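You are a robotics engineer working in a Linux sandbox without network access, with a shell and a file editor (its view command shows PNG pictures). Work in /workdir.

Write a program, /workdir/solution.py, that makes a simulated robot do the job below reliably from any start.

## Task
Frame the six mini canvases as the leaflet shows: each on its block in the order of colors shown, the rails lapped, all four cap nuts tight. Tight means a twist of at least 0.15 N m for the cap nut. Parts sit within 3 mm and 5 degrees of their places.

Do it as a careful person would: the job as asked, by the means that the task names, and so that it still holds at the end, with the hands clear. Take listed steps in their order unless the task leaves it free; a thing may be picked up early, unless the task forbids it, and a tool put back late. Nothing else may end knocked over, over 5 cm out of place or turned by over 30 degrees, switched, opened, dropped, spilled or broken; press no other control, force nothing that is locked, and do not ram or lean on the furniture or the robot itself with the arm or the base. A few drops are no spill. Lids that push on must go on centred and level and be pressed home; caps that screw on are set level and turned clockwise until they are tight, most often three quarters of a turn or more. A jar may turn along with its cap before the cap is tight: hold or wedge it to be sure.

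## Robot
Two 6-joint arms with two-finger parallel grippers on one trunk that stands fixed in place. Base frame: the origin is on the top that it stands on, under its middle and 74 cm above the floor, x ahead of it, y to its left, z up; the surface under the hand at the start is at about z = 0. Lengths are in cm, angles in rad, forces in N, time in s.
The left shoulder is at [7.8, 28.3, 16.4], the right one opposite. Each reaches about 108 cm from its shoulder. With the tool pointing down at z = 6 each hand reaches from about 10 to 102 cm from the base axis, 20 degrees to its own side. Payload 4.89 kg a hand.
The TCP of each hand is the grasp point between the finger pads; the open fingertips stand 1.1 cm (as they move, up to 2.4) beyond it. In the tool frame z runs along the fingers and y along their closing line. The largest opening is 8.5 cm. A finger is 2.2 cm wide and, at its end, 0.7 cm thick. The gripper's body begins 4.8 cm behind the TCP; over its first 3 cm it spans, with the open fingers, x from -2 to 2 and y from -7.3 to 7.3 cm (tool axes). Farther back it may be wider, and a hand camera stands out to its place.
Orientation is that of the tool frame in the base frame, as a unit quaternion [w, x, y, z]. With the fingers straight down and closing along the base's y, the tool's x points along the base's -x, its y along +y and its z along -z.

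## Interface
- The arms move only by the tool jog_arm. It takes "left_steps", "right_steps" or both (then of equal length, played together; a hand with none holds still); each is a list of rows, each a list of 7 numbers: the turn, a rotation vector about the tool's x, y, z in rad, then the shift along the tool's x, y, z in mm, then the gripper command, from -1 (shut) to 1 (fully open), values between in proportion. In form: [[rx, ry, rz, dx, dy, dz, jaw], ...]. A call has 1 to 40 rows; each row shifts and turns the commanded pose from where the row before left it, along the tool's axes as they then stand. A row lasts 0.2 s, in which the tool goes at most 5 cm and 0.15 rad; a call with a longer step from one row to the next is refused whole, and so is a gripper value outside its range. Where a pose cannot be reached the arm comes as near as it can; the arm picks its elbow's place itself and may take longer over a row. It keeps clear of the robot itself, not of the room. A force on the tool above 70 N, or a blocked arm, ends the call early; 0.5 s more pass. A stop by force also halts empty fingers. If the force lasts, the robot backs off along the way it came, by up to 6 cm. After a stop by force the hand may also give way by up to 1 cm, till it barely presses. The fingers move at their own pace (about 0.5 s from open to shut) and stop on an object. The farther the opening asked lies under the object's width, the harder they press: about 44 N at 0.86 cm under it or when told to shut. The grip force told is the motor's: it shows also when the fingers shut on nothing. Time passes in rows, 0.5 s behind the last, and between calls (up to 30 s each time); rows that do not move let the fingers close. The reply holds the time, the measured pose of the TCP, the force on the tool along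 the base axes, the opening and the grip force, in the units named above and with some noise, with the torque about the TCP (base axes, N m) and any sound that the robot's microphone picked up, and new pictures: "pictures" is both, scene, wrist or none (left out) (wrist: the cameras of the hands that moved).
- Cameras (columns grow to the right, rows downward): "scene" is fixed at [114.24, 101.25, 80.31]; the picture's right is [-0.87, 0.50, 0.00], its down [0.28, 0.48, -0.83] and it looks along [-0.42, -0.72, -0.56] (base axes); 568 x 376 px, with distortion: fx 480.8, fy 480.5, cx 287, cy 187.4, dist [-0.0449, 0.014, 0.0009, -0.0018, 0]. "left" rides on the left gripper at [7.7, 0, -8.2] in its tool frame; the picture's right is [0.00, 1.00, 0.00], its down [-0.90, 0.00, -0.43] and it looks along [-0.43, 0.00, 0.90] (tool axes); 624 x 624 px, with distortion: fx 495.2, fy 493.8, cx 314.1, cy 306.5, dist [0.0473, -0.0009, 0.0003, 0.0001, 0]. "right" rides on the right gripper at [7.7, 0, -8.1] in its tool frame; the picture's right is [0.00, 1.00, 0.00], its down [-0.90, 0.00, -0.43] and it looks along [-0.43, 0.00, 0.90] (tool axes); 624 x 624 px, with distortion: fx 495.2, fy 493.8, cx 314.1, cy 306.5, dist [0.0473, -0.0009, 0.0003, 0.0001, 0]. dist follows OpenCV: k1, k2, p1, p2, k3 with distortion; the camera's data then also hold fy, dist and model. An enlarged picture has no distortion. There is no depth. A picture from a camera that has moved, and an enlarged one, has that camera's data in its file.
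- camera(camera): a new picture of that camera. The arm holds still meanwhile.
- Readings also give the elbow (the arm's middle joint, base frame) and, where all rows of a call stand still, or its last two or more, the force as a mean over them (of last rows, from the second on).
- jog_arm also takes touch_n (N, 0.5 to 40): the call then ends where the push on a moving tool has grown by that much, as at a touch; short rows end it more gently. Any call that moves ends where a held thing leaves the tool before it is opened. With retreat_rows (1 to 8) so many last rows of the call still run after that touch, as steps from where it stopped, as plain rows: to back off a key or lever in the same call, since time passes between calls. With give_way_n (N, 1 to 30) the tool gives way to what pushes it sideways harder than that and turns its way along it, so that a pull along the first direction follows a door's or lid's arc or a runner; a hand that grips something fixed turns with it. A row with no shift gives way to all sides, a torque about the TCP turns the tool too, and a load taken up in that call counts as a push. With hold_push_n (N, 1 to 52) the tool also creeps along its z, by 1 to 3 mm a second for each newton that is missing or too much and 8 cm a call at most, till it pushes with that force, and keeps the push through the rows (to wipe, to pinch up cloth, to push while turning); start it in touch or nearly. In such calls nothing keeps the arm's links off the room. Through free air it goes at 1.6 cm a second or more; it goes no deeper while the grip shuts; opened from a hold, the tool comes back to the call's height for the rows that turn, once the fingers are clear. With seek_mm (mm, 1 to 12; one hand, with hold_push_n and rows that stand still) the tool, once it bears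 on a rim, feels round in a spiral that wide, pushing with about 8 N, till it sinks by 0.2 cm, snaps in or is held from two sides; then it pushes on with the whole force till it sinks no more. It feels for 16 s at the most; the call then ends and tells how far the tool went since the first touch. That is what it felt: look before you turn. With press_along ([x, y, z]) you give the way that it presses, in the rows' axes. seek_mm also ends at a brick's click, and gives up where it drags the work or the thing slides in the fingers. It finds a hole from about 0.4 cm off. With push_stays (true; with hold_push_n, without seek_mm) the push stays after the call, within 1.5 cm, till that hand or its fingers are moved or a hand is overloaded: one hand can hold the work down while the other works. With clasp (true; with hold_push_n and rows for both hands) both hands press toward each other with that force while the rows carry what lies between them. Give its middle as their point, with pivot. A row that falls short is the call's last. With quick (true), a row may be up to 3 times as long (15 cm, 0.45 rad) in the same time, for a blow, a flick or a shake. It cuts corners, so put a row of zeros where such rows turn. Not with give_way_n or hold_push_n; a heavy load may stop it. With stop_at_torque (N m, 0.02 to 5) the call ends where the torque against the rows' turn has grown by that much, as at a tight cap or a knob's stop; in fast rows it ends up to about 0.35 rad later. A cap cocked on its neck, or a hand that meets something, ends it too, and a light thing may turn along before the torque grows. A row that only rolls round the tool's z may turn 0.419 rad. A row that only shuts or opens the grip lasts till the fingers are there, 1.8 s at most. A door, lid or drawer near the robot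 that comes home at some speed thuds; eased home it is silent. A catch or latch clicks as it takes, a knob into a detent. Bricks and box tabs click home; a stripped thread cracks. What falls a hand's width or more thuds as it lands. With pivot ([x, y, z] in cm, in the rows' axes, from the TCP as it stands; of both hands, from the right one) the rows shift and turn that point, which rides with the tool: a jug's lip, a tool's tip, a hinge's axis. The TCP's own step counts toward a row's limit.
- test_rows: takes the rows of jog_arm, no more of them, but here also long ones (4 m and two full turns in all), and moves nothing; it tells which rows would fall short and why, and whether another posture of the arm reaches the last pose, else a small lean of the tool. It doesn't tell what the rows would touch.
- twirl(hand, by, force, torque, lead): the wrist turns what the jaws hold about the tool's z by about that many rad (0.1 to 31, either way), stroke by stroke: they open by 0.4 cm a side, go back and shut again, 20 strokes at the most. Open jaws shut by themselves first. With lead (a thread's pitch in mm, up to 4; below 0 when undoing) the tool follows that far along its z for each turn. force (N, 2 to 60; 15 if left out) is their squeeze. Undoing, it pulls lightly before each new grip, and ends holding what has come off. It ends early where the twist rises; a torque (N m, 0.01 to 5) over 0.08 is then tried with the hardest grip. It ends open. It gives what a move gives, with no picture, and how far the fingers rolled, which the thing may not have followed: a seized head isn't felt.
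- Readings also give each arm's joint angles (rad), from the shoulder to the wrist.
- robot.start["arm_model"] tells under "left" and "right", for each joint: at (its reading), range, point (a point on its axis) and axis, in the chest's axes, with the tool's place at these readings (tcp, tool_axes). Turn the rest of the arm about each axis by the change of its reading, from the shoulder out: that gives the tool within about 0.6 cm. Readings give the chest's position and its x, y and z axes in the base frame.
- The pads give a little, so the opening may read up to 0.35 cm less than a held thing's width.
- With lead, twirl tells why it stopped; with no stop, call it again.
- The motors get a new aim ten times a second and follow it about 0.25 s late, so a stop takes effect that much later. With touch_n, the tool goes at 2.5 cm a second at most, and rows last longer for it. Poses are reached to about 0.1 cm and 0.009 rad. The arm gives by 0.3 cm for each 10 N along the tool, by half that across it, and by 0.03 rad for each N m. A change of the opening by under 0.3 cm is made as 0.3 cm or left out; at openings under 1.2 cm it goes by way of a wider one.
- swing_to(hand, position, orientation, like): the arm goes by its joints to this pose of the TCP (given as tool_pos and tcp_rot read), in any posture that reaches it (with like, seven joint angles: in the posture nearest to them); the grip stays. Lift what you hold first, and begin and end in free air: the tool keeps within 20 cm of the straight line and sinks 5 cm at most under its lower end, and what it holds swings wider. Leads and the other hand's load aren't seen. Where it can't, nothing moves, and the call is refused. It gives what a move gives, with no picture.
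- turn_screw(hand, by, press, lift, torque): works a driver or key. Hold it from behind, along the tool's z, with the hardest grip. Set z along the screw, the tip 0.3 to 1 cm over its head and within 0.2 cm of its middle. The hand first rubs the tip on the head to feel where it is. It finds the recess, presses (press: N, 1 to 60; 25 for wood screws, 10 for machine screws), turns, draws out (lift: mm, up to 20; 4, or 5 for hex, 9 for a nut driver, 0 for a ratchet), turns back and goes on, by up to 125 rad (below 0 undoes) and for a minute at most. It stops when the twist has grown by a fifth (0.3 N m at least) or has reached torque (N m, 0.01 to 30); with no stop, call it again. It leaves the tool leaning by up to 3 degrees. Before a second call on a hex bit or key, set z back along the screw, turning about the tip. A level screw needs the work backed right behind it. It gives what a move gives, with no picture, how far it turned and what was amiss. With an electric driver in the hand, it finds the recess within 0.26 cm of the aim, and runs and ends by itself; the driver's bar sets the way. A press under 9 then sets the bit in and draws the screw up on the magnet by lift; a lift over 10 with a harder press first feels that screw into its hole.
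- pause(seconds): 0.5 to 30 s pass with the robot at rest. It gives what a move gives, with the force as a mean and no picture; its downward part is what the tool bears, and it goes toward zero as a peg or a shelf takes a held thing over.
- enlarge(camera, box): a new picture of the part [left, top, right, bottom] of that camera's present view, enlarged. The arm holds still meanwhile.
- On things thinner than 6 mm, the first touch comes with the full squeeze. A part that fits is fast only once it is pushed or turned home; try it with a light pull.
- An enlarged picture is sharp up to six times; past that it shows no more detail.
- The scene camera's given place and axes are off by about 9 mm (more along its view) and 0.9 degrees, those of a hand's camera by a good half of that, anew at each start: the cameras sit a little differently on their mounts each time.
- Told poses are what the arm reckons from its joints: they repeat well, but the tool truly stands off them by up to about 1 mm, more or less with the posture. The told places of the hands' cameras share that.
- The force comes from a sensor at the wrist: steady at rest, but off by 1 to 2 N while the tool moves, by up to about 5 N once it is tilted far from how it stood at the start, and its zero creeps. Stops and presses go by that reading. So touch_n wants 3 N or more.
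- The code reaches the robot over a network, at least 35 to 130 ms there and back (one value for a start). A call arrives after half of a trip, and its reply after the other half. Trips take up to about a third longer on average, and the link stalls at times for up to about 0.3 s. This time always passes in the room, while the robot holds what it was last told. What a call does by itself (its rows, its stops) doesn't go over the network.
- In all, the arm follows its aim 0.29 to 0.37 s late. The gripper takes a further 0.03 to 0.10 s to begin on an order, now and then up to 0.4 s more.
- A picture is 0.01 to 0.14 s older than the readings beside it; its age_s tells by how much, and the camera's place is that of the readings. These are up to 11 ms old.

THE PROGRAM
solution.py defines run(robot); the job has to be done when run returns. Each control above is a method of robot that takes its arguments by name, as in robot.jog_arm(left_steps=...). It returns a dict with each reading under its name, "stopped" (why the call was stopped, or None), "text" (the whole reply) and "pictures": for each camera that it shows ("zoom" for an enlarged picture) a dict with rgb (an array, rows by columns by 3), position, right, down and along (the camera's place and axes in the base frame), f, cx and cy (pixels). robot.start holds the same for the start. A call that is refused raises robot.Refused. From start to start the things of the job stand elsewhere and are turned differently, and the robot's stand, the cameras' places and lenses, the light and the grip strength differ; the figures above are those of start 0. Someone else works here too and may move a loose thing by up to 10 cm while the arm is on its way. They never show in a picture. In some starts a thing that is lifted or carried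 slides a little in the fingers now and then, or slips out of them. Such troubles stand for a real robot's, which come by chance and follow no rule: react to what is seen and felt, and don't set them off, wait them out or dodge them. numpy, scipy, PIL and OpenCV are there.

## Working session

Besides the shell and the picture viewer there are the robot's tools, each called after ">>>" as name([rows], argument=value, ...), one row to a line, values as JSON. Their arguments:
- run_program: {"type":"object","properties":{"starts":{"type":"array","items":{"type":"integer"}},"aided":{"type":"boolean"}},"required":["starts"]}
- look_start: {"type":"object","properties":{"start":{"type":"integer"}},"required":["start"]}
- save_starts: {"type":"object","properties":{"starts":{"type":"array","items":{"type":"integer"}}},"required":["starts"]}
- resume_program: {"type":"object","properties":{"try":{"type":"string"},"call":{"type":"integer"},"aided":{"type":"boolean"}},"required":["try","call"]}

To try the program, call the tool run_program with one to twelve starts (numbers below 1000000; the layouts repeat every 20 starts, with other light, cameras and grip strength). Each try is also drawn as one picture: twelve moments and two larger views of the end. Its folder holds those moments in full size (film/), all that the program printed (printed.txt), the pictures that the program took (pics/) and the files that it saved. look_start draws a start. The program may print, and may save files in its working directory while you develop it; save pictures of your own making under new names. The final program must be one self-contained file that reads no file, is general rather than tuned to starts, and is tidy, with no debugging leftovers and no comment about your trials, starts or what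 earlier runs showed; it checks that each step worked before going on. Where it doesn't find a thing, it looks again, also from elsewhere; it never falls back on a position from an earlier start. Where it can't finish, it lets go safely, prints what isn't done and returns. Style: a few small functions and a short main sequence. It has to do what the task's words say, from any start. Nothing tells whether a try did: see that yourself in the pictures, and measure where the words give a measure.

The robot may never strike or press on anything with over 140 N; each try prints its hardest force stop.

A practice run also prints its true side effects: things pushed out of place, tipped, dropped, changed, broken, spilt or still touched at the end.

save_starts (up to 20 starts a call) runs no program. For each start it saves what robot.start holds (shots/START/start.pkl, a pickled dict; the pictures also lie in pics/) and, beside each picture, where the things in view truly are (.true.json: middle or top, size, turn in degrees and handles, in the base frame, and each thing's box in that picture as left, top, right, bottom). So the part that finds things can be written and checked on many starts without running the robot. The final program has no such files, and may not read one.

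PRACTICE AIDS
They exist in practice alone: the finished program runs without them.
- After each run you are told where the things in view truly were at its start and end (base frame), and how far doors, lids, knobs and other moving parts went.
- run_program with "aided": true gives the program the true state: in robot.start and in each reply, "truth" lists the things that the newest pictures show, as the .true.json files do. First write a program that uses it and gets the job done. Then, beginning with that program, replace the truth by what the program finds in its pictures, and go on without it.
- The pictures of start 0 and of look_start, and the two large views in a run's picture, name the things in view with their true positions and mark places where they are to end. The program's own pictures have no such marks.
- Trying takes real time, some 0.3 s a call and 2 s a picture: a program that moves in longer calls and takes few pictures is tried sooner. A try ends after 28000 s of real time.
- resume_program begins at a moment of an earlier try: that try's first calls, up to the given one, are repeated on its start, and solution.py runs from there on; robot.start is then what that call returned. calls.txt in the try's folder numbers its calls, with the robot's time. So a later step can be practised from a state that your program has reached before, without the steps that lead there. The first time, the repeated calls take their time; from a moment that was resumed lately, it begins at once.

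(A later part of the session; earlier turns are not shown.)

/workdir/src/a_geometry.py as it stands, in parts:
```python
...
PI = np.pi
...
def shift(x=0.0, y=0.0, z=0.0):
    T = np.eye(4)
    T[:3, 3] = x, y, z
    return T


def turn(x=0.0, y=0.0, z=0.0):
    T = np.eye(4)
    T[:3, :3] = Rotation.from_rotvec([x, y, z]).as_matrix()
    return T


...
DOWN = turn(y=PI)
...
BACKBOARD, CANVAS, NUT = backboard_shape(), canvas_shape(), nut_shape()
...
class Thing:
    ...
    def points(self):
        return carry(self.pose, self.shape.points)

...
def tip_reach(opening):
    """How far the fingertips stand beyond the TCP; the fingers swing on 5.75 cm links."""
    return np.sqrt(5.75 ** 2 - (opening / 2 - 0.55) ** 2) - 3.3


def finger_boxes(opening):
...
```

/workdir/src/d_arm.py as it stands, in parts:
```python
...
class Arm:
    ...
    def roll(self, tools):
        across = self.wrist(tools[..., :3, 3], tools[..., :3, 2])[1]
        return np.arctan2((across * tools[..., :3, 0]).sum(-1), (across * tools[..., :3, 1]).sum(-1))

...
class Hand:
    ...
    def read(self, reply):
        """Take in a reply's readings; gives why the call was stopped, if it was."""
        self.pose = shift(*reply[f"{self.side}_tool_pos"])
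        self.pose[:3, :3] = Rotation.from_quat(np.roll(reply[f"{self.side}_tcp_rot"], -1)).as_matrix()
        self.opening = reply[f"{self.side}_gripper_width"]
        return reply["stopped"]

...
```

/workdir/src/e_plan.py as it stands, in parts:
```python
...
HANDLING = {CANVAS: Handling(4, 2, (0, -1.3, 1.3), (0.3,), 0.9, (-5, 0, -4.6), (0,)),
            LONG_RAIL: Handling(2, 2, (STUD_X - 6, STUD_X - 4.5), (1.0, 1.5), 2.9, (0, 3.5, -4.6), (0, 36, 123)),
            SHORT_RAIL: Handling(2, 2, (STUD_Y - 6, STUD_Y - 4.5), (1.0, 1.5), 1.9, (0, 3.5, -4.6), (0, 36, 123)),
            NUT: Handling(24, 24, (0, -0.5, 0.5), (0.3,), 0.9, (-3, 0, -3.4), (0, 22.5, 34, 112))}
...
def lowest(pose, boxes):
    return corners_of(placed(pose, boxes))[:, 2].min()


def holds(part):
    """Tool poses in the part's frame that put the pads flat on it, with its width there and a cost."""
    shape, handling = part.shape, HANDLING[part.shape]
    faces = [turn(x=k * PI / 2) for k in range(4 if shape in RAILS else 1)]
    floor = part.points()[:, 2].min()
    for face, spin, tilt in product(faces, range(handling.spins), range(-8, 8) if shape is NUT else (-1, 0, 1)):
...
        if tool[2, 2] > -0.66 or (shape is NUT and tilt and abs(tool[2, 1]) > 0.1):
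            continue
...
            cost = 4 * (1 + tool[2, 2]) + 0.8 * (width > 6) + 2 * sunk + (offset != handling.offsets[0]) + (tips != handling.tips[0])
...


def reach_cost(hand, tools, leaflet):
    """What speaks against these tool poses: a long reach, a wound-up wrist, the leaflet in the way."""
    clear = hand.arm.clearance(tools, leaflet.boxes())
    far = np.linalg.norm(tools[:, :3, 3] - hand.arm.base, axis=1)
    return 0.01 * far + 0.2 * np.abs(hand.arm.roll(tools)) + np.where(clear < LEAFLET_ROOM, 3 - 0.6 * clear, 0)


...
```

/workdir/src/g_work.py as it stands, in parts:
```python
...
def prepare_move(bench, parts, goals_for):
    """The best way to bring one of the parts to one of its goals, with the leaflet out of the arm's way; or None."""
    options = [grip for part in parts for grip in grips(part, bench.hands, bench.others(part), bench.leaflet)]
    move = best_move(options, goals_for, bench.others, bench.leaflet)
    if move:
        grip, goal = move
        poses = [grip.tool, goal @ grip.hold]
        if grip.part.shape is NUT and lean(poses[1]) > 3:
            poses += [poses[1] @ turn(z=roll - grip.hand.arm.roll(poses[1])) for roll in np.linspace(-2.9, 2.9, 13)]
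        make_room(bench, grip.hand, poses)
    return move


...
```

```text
    LEAFLET [20.8 2.0 0.00|84 z -0.00 0.00 1.00] -> [20.8 2.0 0.00|84 z -0.00 0.00 1.00] right 2.5 2.5
    SETBACK cap nut 4 the leaflet is in the arm's way
    rlllllrrrr orange63 pink1 purple-50 blue-121 teal-158 yellow85 7s
22
    seat long rail left 4.9 [54.5 -40.0 1.91|-180 z 0.00 0.00 1.00] hold [7.9 -0.0 1.88|-0 z -0.38 0.00 -0.92] 3.300000000000004 tool [46.6 -40.0 3.79|-180 z 0.38 0.00 -0.92] -> [70.2 5.6 4.28|77 z -0.08 -0.37 -0.92] 
    seat short rail left 1.7 [57.6 -33.2 1.92|-179 z -0.00 0.00 1.00] hold [-2.8 0.0 4.27|180 z -0.38 0.00 -0.92] 3.3000000000000007 tool [60.4 -33.1 6.18|1 z 0.38 0.01 -0.92] -> [53.0 -11.6 6.67|167 z -0.37 0.08 -0.92] 
    LEAFLET [23.4 -10.0 -0.00|81 z 0.00 0.00 1.00] -> [22.5 -6.0 0.00|79 z -0.00 -0.00 1.00] left -5.2 -1.0
    SETBACK cap nut 1 the leaflet is in the arm's way
    LEAFLET [22.5 -6.0 0.00|79 z -0.00 -0.00 1.00] -> [22.5 -6.0 0.00|79 z -0.00 -0.00 1.00] left -3.0 -3.0
    SETBACK cap nut 2 the leaflet is in the arm's way
    LEAFLET [22.5 -6.0 0.00|79 z -0.00 -0.00 1.00] -> [22.5 -6.0 0.00|79 z -0.00 -0.00 1.00] left -3.0 -3.0
    SETBACK cap nut 3 the leaflet is in the arm's way
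    LEAFLET [22.5 -6.0 0.00|79 z -0.00 -0.00 1.00] -> [22.5 -6.0 0.00|79 z -0.00 -0.00 1.00] left -3.0 -3.0
    SETBACK cap nut 4 the leaflet is in the arm's way
    llllllrlrl orange62 pink-1 purple-54 blue-120 teal-158 yellow84 7s
23
    stage short rail right 0.9 [54.7 -15.1 1.09|175 z 0.10 1.00 0.00] hold [2.8 4.2 -0.00|22 z 0.38 -0.92 0.00] 3.1000000000000036 tool [51.9 -14.9 5.27|175 z -0.38 0.04 -0.92] -> [50.3 -29.7 4.88|-165 z -0.34 0.77 -0.54] [53.3 -26.5 2.43|177 z 0.03 0.59 0.81]
    LEAFLET [22.4 0.2 0.00|94 z 0.00 0.00 1.00] -> [22.5 -0.0 0.00|90 z -0.00 0.00 1.00] left -2.2 -2.0
    SETBACK cap nut 1 the leaflet is in the arm's way
    LEAFLET [22.5 -0.0 0.00|90 z -0.00 0.00 1.00] -> [22.5 -0.0 0.00|90 z -0.00 0.00 1.00] left -2.0 -2.0
    SETBACK cap nut 4 the leaflet is in the arm's way
    llllllrrrrll orange64 pink-4 purple-52 blue-119 teal-158 yellow88 6s
24
    seat long rail right 0.7 [49.8 -37.2 1.99|179 z -0.00 -0.00 1.00] hold [5.0 -0.0 5.19|-0 z 0.38 -0.00 -0.92] 3.3000000000000043 tool [44.8 -37.1 7.18|179 z -0.38 0.01 -0.92] -> [60.7 -4.6 7.59|-88 z 0.01 -0.38 -0.92] 
    LEAFLET [25.4 10.0 -0.00|90 z -0.00 -0.00 1.00] -> [24.2 6.0 0.00|90 z -0.00 0.00 1.00] right 6.0 2.0
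    SETBACK cap nut 1 the leaflet is in the arm's way
    LEAFLET [24.2 6.0 0.00|90 z -0.00 0.00 1.00] -> [24.2 6.0 0.00|90 z -0.00 0.00 1.00] right 2.0 2.0
    SETBACK cap nut 2 the leaflet is in the arm's way
    LEAFLET [24.2 6.0 0.00|90 z -0.00 0.00 1.00] -> [24.2 6.0 0.00|90 z -0.00 0.00 1.00] right 2.0 2.0
    SETBACK cap nut 3 the leaflet is in the arm's way
    LEAFLET [24.2 6.0 0.00|90 z -0.00 0.00 1.00] -> [24.2 6.0 0.00|90 z -0.00 0.00 1.00] right 2.0 2.0
    SETBACK cap nut 4 the leaflet is in the arm's way
    llllllrrrr orange65 pink-3 purple-50 blue-120 teal-158 yellow87 7s
25
    LEAFLET [25.7 -2.5 0.00|90 z 0.00 0.00 1.00] -> [24.2 -2.0 0.00|90 z -0.00 0.00 1.00] left -2.5 -2.0
    SETBACK cap nut 1 the leaflet is in the arm's way
    LEAFLET [24.2 -2.0 0.00|90 z -0.00 0.00 1.00] -> [24.2 -2.0 0.00|90 z -0.00 0.00 1.00] right 2.0 2.0
    SETBACK cap nut 3 the leaflet is in the arm's way
    LEAFLET [24.2 -2.0 0.00|90 z -0.00 0.00 1.00] -> [24.2 -2.0 0.00|90 z -0.00 0.00 1.00] right 2.0 2.0
    SETBACK cap nut 4 the leaflet is in the arm's way
    llllllrrrrl orange61 pink-1 purple-51 blue-119 teal-157 yellow85 4s
26
    seat long rail right 0.8 [54.5 -21.7 1.91|179 z -0.00 -0.00 1.00] hold [5.0 -0.0 5.19|-0 z 0.38 -0.00 -0.92] 3.3000000000000043 tool [49.5 -21.6 7.10|179 z -0.38 0.01 -0.92] -> [51.9 -5.4 7.59|-158 z -0.36 -0.14 -0.92] 
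    LEAFLET [22.4 -2.2 -0.00|86 z 0.00 0.00 1.00] -> [22.5 -2.0 0.00|90 z -0.00 0.00 1.00] right 2.2 2.0
    SETBACK cap nut 1 the leaflet is in the arm's way
    LEAFLET [22.5 -2.0 0.00|90 z -0.00 0.00 1.00] -> [22.5 -2.0 0.00|90 z -0.00 0.00 1.00] left -2.0 -2.0
    SETBACK cap nut 2 the leaflet is in the arm's way
    llllllrrlrll orange66 pink-3 purple-51 blue-121 teal-157 yellow88 8s
27
    LEAFLET [25.1 0.3 0.00|80 z 0.00 -0.00 1.00] -> [24.2 0.0 0.00|79 z -0.00 -0.00 1.00] right 1.2 1.0
    SETBACK cap nut 1 the leaflet is in the arm's way
    LEAFLET [24.2 0.0 0.00|79 z -0.00 -0.00 1.00] -> [24.2 0.0 0.00|79 z -0.00 -0.00 1.00] right 1.0 1.0
    SETBACK cap nut 2 the leaflet is in the arm's way
    LEAFLET [24.2 0.0 0.00|79 z -0.00 -0.00 1.00] -> [24.2 0.0 0.00|79 z -0.00 -0.00 1.00] right 1.0 1.0
    SETBACK cap nut 3 the leaflet is in the arm's way
    LEAFLET [24.2 0.0 0.00|79 z -0.00 -0.00 1.00] -> [24.2 0.0 0.00|79 z -0.00 -0.00 1.00] right 1.0 1.0
    SETBACK cap nut 4 the leaflet is in the arm's way
    llllllrlrr orange63 pink0 purple-50 blue-119 teal-158 yellow82 9s
28
    LEAFLET [19.3 -4.3 0.00|82 z 0.00 -0.00 1.00] -> [22.5 -4.0 0.00|90 z -0.00 0.00 1.00] left -1.6 -2.0
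    SETBACK long rail 2 the leaflet is in the arm's way
    LEAFLET [22.5 -4.0 0.00|90 z -0.00 0.00 1.00] -> [22.5 -4.0 0.00|90 z -0.00 0.00 1.00] left -2.0 -2.0
    SETBACK cap nut 1 the leaflet is in the arm's way
    LEAFLET [22.5 -4.0 0.00|90 z -0.00 0.00 1.00] -> [22.5 -4.0 0.00|90 z -0.00 0.00 1.00] left -2.0 -2.0
    SETBACK cap nut 2 the leaflet is in the arm's way
    LEAFLET [22.5 -4.0 0.00|90 z -0.00 0.00 1.00] -> [22.5 -4.0 0.00|90 z -0.00 0.00 1.00] left -2.0 -2.0
    SETBACK cap nut 4 the leaflet is in the arm's way
    lllllllrrl orange61 pink-2 purple-52 blue-119 teal-158 yellow87 8s
29
    LEAFLET [24.2 10.8 -0.00|77 z 0.00 0.00 1.00] -> [24.2 6.0 0.00|79 z -0.00 -0.00 1.00] right 8.2 3.1
    SETBACK cap nut 1 the leaflet is in the arm's way
    LEAFLET [24.2 6.0 0.00|79 z -0.00 -0.00 1.00] -> [24.2 6.0 0.00|79 z -0.00 -0.00 1.00] right 3.1 3.1
    SETBACK cap nut 3 the leaflet is in the arm's way
    llllllrrrrll orange64 pink-8 purple-51 blue-119 teal-157 yellow88 6s
30
    LEAFLET [20.0 8.8 -0.00|89 z -0.00 0.00 1.00] -> [22.5 2.0 0.00|90 z -0.00 0.00 1.00] right 4.9 -2.0
    seat canvas left 4.9 [55.5 39.6 1.51|0 z -0.00 0.00 1.00] hold [-0.0 0.0 1.81|180 z 0.00 0.00 -1.00] 6.1 tool [55.5 39.6 3.32|-180 z 0.00 -0.00 -1.00] -> [50.6 1.3 4.38|-178 z 0.00 0.00 -1.00] 
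    LEAFLET [22.5 2.0 0.00|90 z -0.00 0.00 1.00] -> [22.5 2.0 0.00|90 z -0.00 0.00 1.00] right 2.0 2.0
    SETBACK cap nut 1 the leaflet is in the arm's way
    LEAFLET [22.5 2.0 0.00|90 z -0.00 0.00 1.00] -> [22.5 2.0 0.00|90 z -0.00 0.00 1.00] right 2.0 2.0
    SETBACK cap nut 4 the leaflet is in the arm's way
    llllllrrrrll orange60 pink0 purple-50 blue-122 teal-158 yellow84 5s
31
    seat canvas left 3.8 [57.7 39.2 1.49|164 z 0.00 0.00 1.00] hold [0.0 2.0 1.55|-90 z -0.00 -0.38 -0.92] 8.100000000000003 tool [57.2 37.3 3.04|74 z 0.10 0.37 -0.92] -> [52.0 -0.8 4.12|77 z 0.08 0.37 -0.92] 
    LEAFLET [21.0 11.6 0.00|86 z 0.00 0.00 1.00] -> [20.8 6.0 0.00|84 z -0.00 0.00 1.00] right 7.9 2.5
    SETBACK cap nut 1 the leaflet is in the arm's way
    LEAFLET [20.8 6.0 0.00|84 z -0.00 0.00 1.00] -> [20.8 6.0 0.00|84 z -0.00 0.00 1.00] right 2.5 2.5
    SETBACK cap nut 3 the leaflet is in the arm's way
    LEAFLET [20.8 6.0 0.00|84 z -0.00 0.00 1.00] -> [20.8 6.0 0.00|84 z -0.00 0.00 1.00] right 2.5 2.5
    SETBACK cap nut 4 the leaflet is in the arm's way
    llllllrrrrl orange61 pink-1 purple-51 blue-119 teal-157 yellow85 5s
32
    LEAFLET [19.8 -4.6 0.00|98 z 0.00 0.00 1.00] -> [19.0 -4.0 0.00|96 z -0.00 -0.00 1.00] left -3.3 -2.5
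    SETBACK cap nut 1 the leaflet is in the arm's way
    LEAFLET [19.0 -4.0 0.00|96 z -0.00 -0.00 1.00] -> [19.0 -4.0 0.00|96 z -0.00 -0.00 1.00] left -2.5 -2.5
    SETBACK cap nut 2 the leaflet is in the arm's way
    LEAFLET [19.0 -4.0 0.00|96 z -0.00 -0.00 1.00] -> [19.0 -4.0 0.00|96 z -0.00 -0.00 1.00] left -2.5 -2.5
    SETBACK cap nut 3 the leaflet is in the arm's way
    LEAFLET [19.0 -4.0 0.00|96 z -0.00 -0.00 1.00] -> [19.0 -4.0 0.00|96 z -0.00 -0.00 1.00] left -2.5 -2.5
    SETBACK cap nut 4 the leaflet is in the arm's way
    llllllrrrr orange71 pink-11 purple-45 blue-126 teal-156 yellow84 7s
33
    LEAFLET [25.3 6.4 -0.00|103 z 0.00 -0.00 1.00] -> [24.2 2.0 0.00|101 z -0.00 0.00 1.00] left 1.3 -3.0
    seat canvas left 4.0 [60.5 44.3 1.55|-180 z 0.00 -0.00 1.00] hold [0.0 -0.0 1.81|-0 z -0.00 0.00 -1.00] 6.100000000000001 tool [60.5 44.3 3.36|-180 z -0.00 0.00 -1.00] -> [50.9 4.9 4.38|-178 z 0.00 0.00 -1.00] 
    seat canvas left 0.8 [49.6 37.5 1.56|175 z 0.00 -0.00 1.00] hold [-0.9 0.0 2.07|-0 z 0.38 -0.00 -0.92] 6.100000000000001 tool [50.4 37.4 3.63|175 z -0.38 0.03 -0.92] -> [52.1 -2.0 4.64|-178 z -0.38 -0.01 -0.92] 
    LEAFLET [24.2 2.0 0.00|101 z -0.00 0.00 1.00] -> [24.2 2.0 0.00|101 z -0.00 0.00 1.00] left -3.0 -3.0
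    SETBACK cap nut 1 the leaflet is in the arm's way
    LEAFLET [24.2 2.0 0.00|101 z -0.00 0.00 1.00] -> [24.2 2.0 0.00|101 z -0.00 0.00 1.00] left -3.0 -3.0
    SETBACK cap nut 2 the leaflet is in the arm's way
    LEAFLET [24.2 2.0 0.00|101 z -0.00 0.00 1.00] -> [24.2 2.0 0.00|101 z -0.00 0.00 1.00] left -3.0 -3.0
    SETBACK cap nut 3 the leaflet is in the arm's way
    LEAFLET [24.2 2.0 0.00|101 z -0.00 0.00 1.00] -> [24.2 2.0 0.00|101 z -0.00 0.00 1.00] left -3.0 -3.0
    SETBACK cap nut 4 the leaflet is in the arm's way
    llllllrrrr orange62 pink-1 purple-51 blue-119 teal-157 yellow84 10s
34
    LEAFLET [23.3 -1.9 -0.00|87 z -0.00 -0.00 1.00] -> [22.5 -2.0 0.00|90 z -0.00 0.00 1.00] right 2.4 2.0
    SETBACK cap nut 1 the leaflet is in the arm's way
    LEAFLET [22.5 -2.0 0.00|90 z -0.00 0.00 1.00] -> [22.5 -2.0 0.00|90 z -0.00 0.00 1.00] left -2.0 -2.0
    SETBACK cap nut 2 the leaflet is in the arm's way
    LEAFLET [22.5 -2.0 0.00|90 z -0.00 0.00 1.00] -> [22.5 -2.0 0.00|90 z -0.00 0.00 1.00] left -2.0 -2.0
    SETBACK cap nut 3 the leaflet is in the arm's way
    LEAFLET [22.5 -2.0 0.00|90 z -0.00 0.00 1.00] -> [22.5 -2.0 0.00|90 z -0.00 0.00 1.00] left -2.0 -2.0
    SETBACK cap nut 4 the leaflet is in the arm's way
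    llllllrrrr orange61 pink-2 purple-51 blue-121 teal-158 yellow85 9s
35
    LEAFLET [24.2 0.4 0.00|88 z -0.00 0.00 1.00] -> [24.2 -0.0 0.00|90 z -0.00 0.00 1.00] right 2.6 2.0
    SETBACK cap nut 1 the leaflet is in the arm's way
    LEAFLET [24.2 -0.0 0.00|90 z -0.00 0.00 1.00] -> [24.2 -0.0 0.00|90 z -0.00 0.00 1.00] right 2.0 2.0
    SETBACK cap nut 2 the leaflet is in the arm's way
    LEAFLET [24.2 -0.0 0.00|90 z -0.00 0.00 1.00] -> [24.2 -0.0 0.00|90 z -0.00 0.00 1.00] right 2.0 2.0
    SETBACK cap nut 4 the leaflet is in the arm's way
    llllllrrrrl orange65 pink-4 purple-51 blue-121 teal-156 yellow87 6s
36
    seat canvas left 1.7 [54.5 18.4 1.37|-180 z -0.01 -0.28 0.96] hold [-0.0 -0.7 1.63|-90 z 0.00 0.38 -0.92] 8.100000000000001 tool [54.5 18.6 3.12|90 z 0.01 -0.11 -0.99] -> [53.9 -6.2 4.20|97 z 0.05 -0.38 -0.92] 
    LEAFLET [21.3 1.3 0.00|98 z 0.00 -0.00 1.00] -> [20.8 2.0 0.00|96 z -0.00 -0.00 1.00] left -3.4 -2.5
    SETBACK cap nut 1 the leaflet is in the arm's way
    LEAFLET [20.8 2.0 0.00|96 z -0.00 -0.00 1.00] -> [20.8 2.0 0.00|96 z -0.00 -0.00 1.00] left -2.5 -2.5
    SETBACK cap nut 2 the leaflet is in the arm's way
    LEAFLET [20.8 2.0 0.00|96 z -0.00 -0.00 1.00] -> [20.8 2.0 0.00|96 z -0.00 -0.00 1.00] left -2.5 -2.5
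    SETBACK cap nut 3 the leaflet is in the arm's way
    LEAFLET [20.8 2.0 0.00|96 z -0.00 -0.00 1.00] -> [20.8 2.0 0.00|96 z -0.00 -0.00 1.00] left -2.5 -2.5
    SETBACK cap nut 4 the leaflet is in the arm's way
    llllllrrrr orange59 pink-1 purple-53 blue-118 teal-157 yellow85 6s
37
    seat short rail left 3.0 [54.5 -34.1 1.95|-179 z -0.00 0.00 1.00] hold [5.3 -0.0 1.88|-0 z -0.38 0.00 -0.92] 3.300000000000003 tool [49.2 -34.2 3.83|-179 z 0.38 0.00 -0.92] -> [44.6 -13.1 4.28|178 z 0.38 -0.02 -0.92] 
    LEAFLET [19.1 -3.1 -0.00|82 z -0.00 -0.00 1.00] -> [19.0 -4.0 0.00|84 z -0.00 0.00 1.00] right 1.6 0.5
    SETBACK cap nut 1 the leaflet is in the arm's way
    LEAFLET [19.0 -4.0 0.00|84 z -0.00 0.00 1.00] -> [19.0 -4.0 0.00|84 z -0.00 0.00 1.00] left -1.5 -1.5
    SETBACK cap nut 4 the leaflet is in the arm's way
    llllllrlrlll orange64 pink-1 purple-49 blue-123 teal-158 yellow86 4s
38
    LEAFLET [22.6 12.8 0.00|89 z 0.00 0.00 1.00] -> [22.5 2.0 0.00|90 z -0.00 0.00 1.00] right 8.9 -2.0
    seat canvas left 4.4 [55.5 44.5 1.50|0 z 0.00 -0.00 1.00] hold [-0.0 0.0 1.81|180 z 0.00 0.00 -1.00] 6.1 tool [55.5 44.5 3.31|-180 z -0.00 0.00 -1.00] -> [50.5 3.9 4.38|-177 z 0.00 0.00 -1.00] 
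    LEAFLET [22.5 2.0 0.00|90 z -0.00 0.00 1.00] -> [22.5 2.0 0.00|90 z -0.00 0.00 1.00] left -2.0 -2.0
    SETBACK cap nut 1 the leaflet is in the arm's way
    LEAFLET [22.5 2.0 0.00|90 z -0.00 0.00 1.00] -> [22.5 2.0 0.00|90 z -0.00 0.00 1.00] left -2.0 -2.0
    SETBACK cap nut 4 the leaflet is in the arm's way
    llllllrrrrll orange63 pink-0 purple-51 blue-118 teal-157 yellow84 7s
39
    LEAFLET [19.7 -5.5 -0.00|86 z -0.00 -0.00 1.00] -> [20.8 -2.0 0.00|90 z -0.00 0.00 1.00] left -3.2 0.0
    seat long rail right 4.6 [55.9 -39.1 1.89|13 z 0.00 -0.00 1.00] hold [-6.6 0.0 2.42|180 z 0.00 0.00 -1.00] 3.3000000000000003 tool [49.4 -40.6 4.31|-167 z -0.00 0.00 -1.00] -> [57.2 -3.4 4.82|-87 z -0.00 0.00 -1.00] 
    LEAFLET [20.8 -2.0 0.00|90 z -0.00 0.00 1.00] -> [20.8 -2.0 0.00|90 z -0.00 0.00 1.00] right 2.0 2.0
    SETBACK cap nut 1 the leaflet is in the arm's way
    LEAFLET [20.8 -2.0 0.00|90 z -0.00 0.00 1.00] -> [20.8 -2.0 0.00|90 z -0.00 0.00 1.00] right 2.0 2.0
    SETBACK cap nut 2 the leaflet is in the arm's way
    LEAFLET [20.8 -2.0 0.00|90 z -0.00 0.00 1.00] -> [20.8 -2.0 0.00|90 z -0.00 0.00 1.00] right 2.0 2.0
    SETBACK cap nut 3 the leaflet is in the arm's way
    LEAFLET [20.8 -2.0 0.00|90 z -0.00 0.00 1.00] -> [20.8 -2.0 0.00|90 z -0.00 0.00 1.00] right 2.0 2.0
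    SETBACK cap nut 4 the leaflet is in the arm's way
    lllllllrrr orange62 pink-4 purple-52 blue-119 teal-157 yellow89 6s
```

```bash
cd /workdir && python3 - <<'EOF'
p='src/g_work.py'; s=open(p).read()
s=s.replace("turn(z=grip.hand.arm.roll(poses[1]) - roll)","turn(z=roll - grip.hand.arm.roll(poses[1]))")
open(p,'w').write(s)
p='src/e_plan.py'; s=open(p).read()
old=s[s.index('def holds(part)'):s.index('def reach_cost')]
s=s.replace(old,'''def holds(part):
    """Tool poses in the part's frame that put the pads flat on it, with its width there and a cost."""
    shape, handling = part.shape, HANDLING[part.shape]
    faces = [turn(x=k * PI / 2) for k in range(4 if shape in RAILS else 1)]
    floor = part.points()[:, 2].min()
    for face, spin, tilt in product(faces, range(handling.spins), range(-8, 8) if shape is NUT else (-1, 0, 1)):
        square = face @ turn(z=2 * PI * spin / handling.spins) @ DOWN
        tilted = turn(y=tilt * PI / 8)
        tool = part.pose @ square @ tilted
        if tool[2, 2] > -0.66 or (shape is NUT and tilt and abs(tool[2, 1]) > 0.1):
            continue
        width, depth = (shape.size[0], shape.size[2]) if shape is NUT else np.abs(square[:3, 1:3]).T @ shape.size
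        for offset, tips in product(handling.offsets[:1 if shape is NUT and tilt else None], handling.tips):
            bite = depth / 2 - tips - 1.1 * abs(tilted[0, 2]) * (shape is not NUT)
            hold = square @ shift(offset) @ tilted @ shift(z=bite - tip_reach(width))
            sunk = max(floor + 0.22 - lowest(part.pose @ hold, finger_boxes(width)), 0)
            cost = 4 * (1 + tool[2, 2]) + 0.8 * (width > 6) + 2 * sunk + (offset != handling.offsets[0]) + (tips != handling.tips[0])
            yield hold @ shift(z=sunk / tool[2, 2]), width, cost + 0.8 * (shape is not NUT and tilt != 0)


''')
open(p,'w').write(s)
EOF
cd dev; export OMP_NUM_THREADS=1; (python3 t_plan2.py 20 21 22 23 24 25 26 27 28 29 > /tmp/a.txt 2>&1 & python3 t_plan2.py 30 31 32 33 34 35 36 37 38 39 > /tmp/b.txt 2>&1; wait); cat /tmp/a.txt /tmp/b.txt | sed 's/000000000*[0-9] / /; s/ orange.*yellow[0-9]*//' | cut -c1-230
```

```text
20
    seat canvas right 2.2 [57.6 31.5 1.50|93 z 0.00 -0.00 1.00] hold [-0.9 0.0 2.06|180 z 0.38 0.00 -0.92] 6.1 tool [57.7 30.7 3.56|-87 z -0.02 0.38 -0.92] -> [64.3 -3.3 4.63|-84 z -0.04 0.38 -0.92] 
    LEAFLET [24.0 3.6 0.00|101 z 0.00 -0.00 1.00] -> [24.2 2.0 0.00|96 z -0.00 -0.00 1.00] left -1.3 -2.5
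    seat cap nut left 3.3 [65.8 28.3 1.60|0 z 0.00 0.00 1.00] hold [-0.0 0.0 2.03|180 z 0.00 0.00 -1.00] 3.2 tool [65.8 28.3 3.63|180 z 0.00 0.00 -1.00] -> [45.4 -10.5 6.13|141 z 0.00 -0.00 -1.00] 
    LEAFLET [24.2 2.0 0.00|96 z -0.00 -0.00 1.00] -> [24.2 -6.0 0.00|96 z -0.00 -0.00 1.00] left 1.5 -6.5
    stage cap nut left 1.0 [74.9 38.8 1.06|-179 z 1.00 0.01 -0.00] hold [-1.9 0.0 0.78|180 z 0.92 0.00 -0.38] 3.2 tool [75.7 38.8 2.94|-179 z -0.38 -0.00 -0.92] -> [48.4 31.0 3.76|180 z 0.55 -0.00 -0.83] [49.5 31.0 2.07|-0 z 0.56 
    lllrllrrrrllll 3s
21
    LEAFLET [20.0 6.6 0.00|88 z 0.00 0.00 1.00] -> [20.8 2.0 0.00|84 z -0.00 0.00 1.00] right 4.8 0.5
    seat canvas left 4.6 [55.5 39.6 1.44|-180 z -0.00 0.00 1.00] hold [0.0 -0.0 1.81|-0 z -0.00 0.00 -1.00] 6.1 tool [55.5 39.6 3.24|-180 z 0.00 -0.00 -1.00] -> [49.3 -3.5 4.38|78 z -0.00 -0.00 -1.00] 
    LEAFLET [20.8 2.0 0.00|84 z -0.00 0.00 1.00] -> [20.8 -2.0 0.00|84 z -0.00 0.00 1.00] right 4.5 0.5
    stage cap nut left 4.6 [70.0 24.0 0.88|174 z 0.99 -0.10 -0.00] hold [-1.9 0.0 0.78|180 z 0.92 0.00 -0.38] 3.2 tool [70.8 23.9 2.75|174 z -0.38 0.04 -0.92] -> [52.9 30.9 3.68|175 z 0.55 -0.05 -0.83] [54.0 30.8 1.99|-5 z 0.56 -0
    rlllllrrrrllll 3s
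22
    seat long rail left 2.2 [54.5 -40.0 1.91|-180 z 0.00 0.00 1.00] hold [7.7 -0.0 2.63|-0 z -0.38 0.00 -0.92] 3.3 tool [46.8 -40.0 4.54|-180 z 0.38 0.00 -0.92] -> [66.8 -9.6 5.03|-103 z 0.08 0.37 -0.92] 
    stage cap nut left 1.2 [66.0 17.2 0.99|-97 z -0.11 -0.99 0.00] hold [-1.9 0.0 0.78|180 z 0.92 0.00 -0.38] 3.2 tool [65.9 16.4 2.87|83 z 0.04 0.38 -0.92] -> [43.4 31.0 3.78|180 z 0.55 -0.00 -0.83] [44.5 31.0 2.08|-0 z 0.56 -0.0
    llllllrlrlllll 3s
23
    stage short rail right 1.6 [54.7 -15.1 1.09|175 z 0.10 1.00 0.00] hold [4.2 2.8 -0.00|-0 z -0.00 -1.00 0.00] 3.1 tool [50.5 -14.7 3.93|175 z 0.00 0.00 -1.00] -> [49.0 -28.5 4.09|177 z 0.05 0.81 -0.59] [53.3 -26.5 2.43|177 z 0.
    stage cap nut left 1.0 [70.0 22.0 0.94|178 z 1.00 -0.04 -0.00] hold [-1.9 0.0 0.78|180 z 0.92 0.00 -0.38] 3.2 tool [70.8 22.0 2.82|178 z -0.38 0.01 -0.92] -> [43.4 31.0 3.71|180 z 0.55 -0.00 -0.83] [44.5 31.0 2.02|-0 z 0.56 -0
    llllllrrrrllll 3s
24
    seat long rail right 3.1 [49.8 -37.2 1.99|179 z -0.00 -0.00 1.00] hold [6.6 -0.0 2.92|-0 z -0.00 0.00 -1.00] 2.7000000000000037 tool [43.2 -37.1 4.92|179 z 0.00 0.00 -1.00] -> [60.8 -6.2 5.32|-88 z -0.00 0.00 -1.00] 
    LEAFLET [25.4 10.0 -0.00|90 z -0.00 -0.00 1.00] -> [24.2 2.0 0.00|90 z -0.00 0.00 1.00] right 6.0 -2.0
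    seat cap nut left 3.6 [67.5 39.2 1.54|0 z 0.00 0.00 1.00] hold [-0.0 -0.0 2.03|-165 z 0.00 0.00 -1.00] 3.2 tool [67.5 39.2 3.57|-165 z 0.00 0.00 -1.00] -> [60.0 13.0 6.13|167 z 0.00 -0.00 -1.00] 
    stage cap nut left 1.0 [70.0 34.8 0.93|-170 z 0.98 0.17 -0.00] hold [-1.9 0.0 0.78|180 z 0.92 0.00 -0.38] 3.2 tool [70.8 34.9 2.80|-170 z -0.38 -0.07 -0.92] -> [54.5 30.9 3.72|-180 z 0.55 0.00 -0.83] [55.6 30.9 2.03|0 z 0.56 0
    llllllrrrrllll 3s
25
    stage cap nut left 1.1 [74.7 27.1 0.96|-11 z 0.98 -0.18 0.00] hold [-1.9 0.0 0.78|180 z 0.92 0.00 -0.38] 3.2 tool [75.5 27.0 2.84|169 z -0.38 0.07 -0.92] -> [48.3 30.9 3.77|180 z 0.55 -0.00 -0.83] [49.4 30.9 2.08|-0 z 0.56 -0.
    stage cap nut left 1.1 [74.5 18.1 0.99|146 z 0.82 -0.57 -0.00] hold [-1.9 0.0 0.78|180 z 0.92 0.00 -0.38] 3.2 tool [75.1 17.6 2.87|146 z -0.32 0.22 -0.92] -> [48.3 30.9 3.77|180 z 0.55 -0.00 -0.83] [49.4 30.9 2.08|-0 z 0.56 -0
    llllllrrrrllll 2s
26
    seat long rail right 3.4 [54.5 -21.7 1.91|179 z -0.00 -0.00 1.00] hold [6.6 -0.0 2.92|-0 z -0.00 0.00 -1.00] 2.7000000000000037 tool [47.9 -21.6 4.83|179 z 0.00 0.00 -1.00] -> [50.4 -6.0 5.32|-158 z 0.00 0.00 -1.00] 
    llllllrrlrllll 3s
27
    LEAFLET [25.1 0.3 0.00|80 z 0.00 -0.00 1.00] -> [20.8 -6.0 0.00|96 z -0.00 -0.00 1.00] right 5.2 -2.5
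    llllllrlrrllll 4s
28
    seat long rail left 2.2 [52.2 -39.1 1.79|-179 z -0.00 -0.00 1.00] hold [7.7 -0.0 2.63|-0 z -0.38 0.00 -0.92] 3.3 tool [44.5 -39.2 4.42|-179 z 0.38 0.00 -0.92] -> [66.0 7.4 5.03|89 z -0.01 -0.38 -0.92] 
    llllllllllllll 4s
29
    LEAFLET [24.2 10.8 -0.00|77 z 0.00 0.00 1.00] -> [24.2 0.0 0.00|79 z -0.00 -0.00 1.00] right 8.2 -2.9
    stage cap nut left 5.7 [74.9 38.4 0.93|-5 z 1.00 -0.08 0.00] hold [-1.9 0.0 0.78|180 z 0.92 0.00 -0.38] 3.2 tool [75.6 38.4 2.80|175 z -0.38 0.03 -0.92] -> [59.3 31.1 3.70|-180 z 0.55 0.00 -0.83] [60.5 31.1 2.01|0 z 0.56 0.00 
    llllllrrrrllrl 3s
30
    LEAFLET [20.0 8.8 -0.00|89 z -0.00 0.00 1.00] -> [22.5 2.0 0.00|90 z -0.00 0.00 1.00] right 4.9 -2.0
    seat canvas left 4.9 [55.5 39.6 1.51|0 z -0.00 0.00 1.00] hold [-0.0 0.0 1.81|180 z 0.00 0.00 -1.00] 6.1 tool [55.5 39.6 3.32|-180 z 0.00 -0.00 -1.00] -> [50.6 1.3 4.38|-178 z 0.00 0.00 -1.00] 
    STUCK cap nut 4 6
    llllllrrrrlll 2s
31
    seat canvas left 3.8 [57.7 39.2 1.49|164 z 0.00 0.00 1.00] hold [0.0 2.0 1.62|-90 z -0.00 -0.38 -0.92] 8.1 tool [57.2 37.3 3.11|74 z 0.10 0.37 -0.92] -> [52.0 -0.7 4.19|77 z 0.08 0.37 -0.92] 
    LEAFLET [21.0 11.6 0.00|86 z 0.00 0.00 1.00] -> [20.8 2.0 0.00|84 z -0.00 0.00 1.00] right 7.9 -1.5
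    seat cap nut left 3.9 [62.2 32.6 1.61|0 z 0.00 0.00 1.00] hold [-0.0 0.0 2.03|180 z 0.00 0.00 -1.00] 3.2 tool [62.2 32.6 3.64|180 z 0.00 0.00 -1.00] -> [43.8 -9.7 6.13|137 z 0.00 -0.00 -1.00] 
    LEAFLET [20.8 2.0 0.00|84 z -0.00 0.00 1.00] -> [20.8 -2.0 0.00|84 z -0.00 0.00 1.00] right 4.5 0.5
    stage cap nut left 4.8 [69.8 19.8 0.97|0 z 1.00 0.00 0.00] hold [-1.9 0.0 0.78|180 z 0.92 0.00 -0.38] 3.2 tool [70.5 19.8 2.84|-180 z -0.38 -0.00 -0.92] -> [43.2 31.1 3.93|-179 z 0.55 0.01 -0.83] [44.3 31.1 2.23|1 z 0.56 0.01 
    llllllrrrrllll 3s
32
    stage cap nut left 1.0 [70.0 40.2 0.95|-179 z 1.00 0.02 -0.00] hold [-1.9 0.0 0.78|180 z 0.92 0.00 -0.38] 3.2 tool [70.8 40.2 2.82|-179 z -0.38 -0.01 -0.92] -> [43.4 31.0 3.69|-180 z 0.55 0.00 -0.83] [44.5 31.0 2.00|0 z 0.56 0
    llllllrrrrllll 3s
33
    LEAFLET [25.3 6.4 -0.00|103 z 0.00 -0.00 1.00] -> [24.2 2.0 0.00|101 z -0.00 0.00 1.00] left 1.3 -3.0
    seat canvas left 4.0 [60.5 44.3 1.55|-180 z 0.00 -0.00 1.00] hold [0.0 -0.0 1.81|-0 z -0.00 0.00 -1.00] 6.1 tool [60.5 44.3 3.36|-180 z -0.00 0.00 -1.00] -> [50.9 4.9 4.38|-178 z 0.00 0.00 -1.00] 
    LEAFLET [24.2 2.0 0.00|101 z -0.00 0.00 1.00] -> [26.0 2.0 0.00|96 z -0.00 -0.00 1.00] left -3.0 -2.5
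    llllllrrrrllll 4s
34
    llllllrrrrllll 4s
35
    stage cap nut left 1.2 [67.1 17.3 0.95|87 z -0.06 -1.00 -0.00] hold [-1.9 0.0 0.78|180 z 0.92 0.00 -0.38] 3.2 tool [67.1 16.5 2.82|87 z 0.02 0.38 -0.92] -> [54.3 31.0 3.75|-180 z 0.55 0.00 -0.83] [55.5 31.0 2.06|0 z 0.56 0.00 
    llllllrrrrllll 3s
36
    seat canvas left 2.5 [54.5 18.4 1.37|-180 z -0.01 -0.28 0.96] hold [-0.0 -0.7 1.62|-90 z 0.00 0.38 -0.92] 8.1 tool [54.5 18.6 3.11|90 z 0.01 -0.11 -0.99] -> [53.9 -6.2 4.19|97 z 0.05 -0.38 -0.92] 
    stage cap nut left 1.0 [70.1 30.8 0.96|-172 z 0.99 0.13 -0.00] hold [-1.9 0.0 0.78|180 z 0.92 0.00 -0.38] 3.2 tool [70.9 30.9 2.84|-172 z -0.38 -0.05 -0.92] -> [54.5 31.0 3.74|180 z 0.55 -0.00 -0.83] [55.6 31.0 2.04|-0 z 0.56 
    STUCK cap nut 4 5
    llllllrrrrrll 2s
37
    seat short rail left 2.2 [54.5 -34.1 1.95|-179 z -0.00 0.00 1.00] hold [5.3 -0.0 2.63|-0 z -0.38 0.00 -0.92] 3.3 tool [49.2 -34.2 4.58|-179 z 0.38 0.00 -0.92] -> [44.6 -13.1 5.03|178 z 0.38 -0.02 -0.92] 
    stage cap nut left 1.0 [69.9 32.9 0.94|177 z 1.00 -0.06 -0.00] hold [-1.9 0.0 0.78|180 z 0.92 0.00 -0.38] 3.2 tool [70.7 32.9 2.82|177 z -0.38 0.02 -0.92] -> [43.5 31.0 3.74|-180 z 0.55 0.00 -0.83] [44.6 31.0 2.05|0 z 0.56 0.0
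    llllllrlrlllll 3s
38
    LEAFLET [22.6 12.8 0.00|89 z 0.00 0.00 1.00] -> [22.5 2.0 0.00|90 z -0.00 0.00 1.00] right 8.9 -2.0
    seat canvas left 4.4 [55.5 44.5 1.50|0 z 0.00 -0.00 1.00] hold [-0.0 0.0 1.81|180 z 0.00 0.00 -1.00] 6.1 tool [55.5 44.5 3.31|-180 z -0.00 0.00 -1.00] -> [50.5 3.9 4.38|-177 z 0.00 0.00 -1.00] 
    llllllrrrrllll 4s
39
    LEAFLET [19.7 -5.5 -0.00|86 z -0.00 -0.00 1.00] -> [20.8 -2.0 0.00|90 z -0.00 0.00 1.00] left -3.2 0.0
    seat long rail right 4.6 [55.9 -39.1 1.89|13 z 0.00 -0.00 1.00] hold [-6.6 0.0 2.42|180 z 0.00 0.00 -1.00] 3.3 tool [49.4 -40.6 4.31|-167 z -0.00 0.00 -1.00] -> [57.2 -3.4 4.82|-87 z -0.00 0.00 -1.00] 
    stage cap nut left 1.0 [69.9 39.1 0.89|176 z 1.00 -0.07 -0.00] hold [-1.9 0.0 0.78|180 z 0.92 0.00 -0.38] 3.2 tool [70.7 39.0 2.77|176 z -0.38 0.03 -0.92] -> [43.3 31.0 3.78|-180 z 0.55 0.00 -0.83] [44.4 31.1 2.09|0 z 0.56 0.0
    lllllllrrrllll 3s
```

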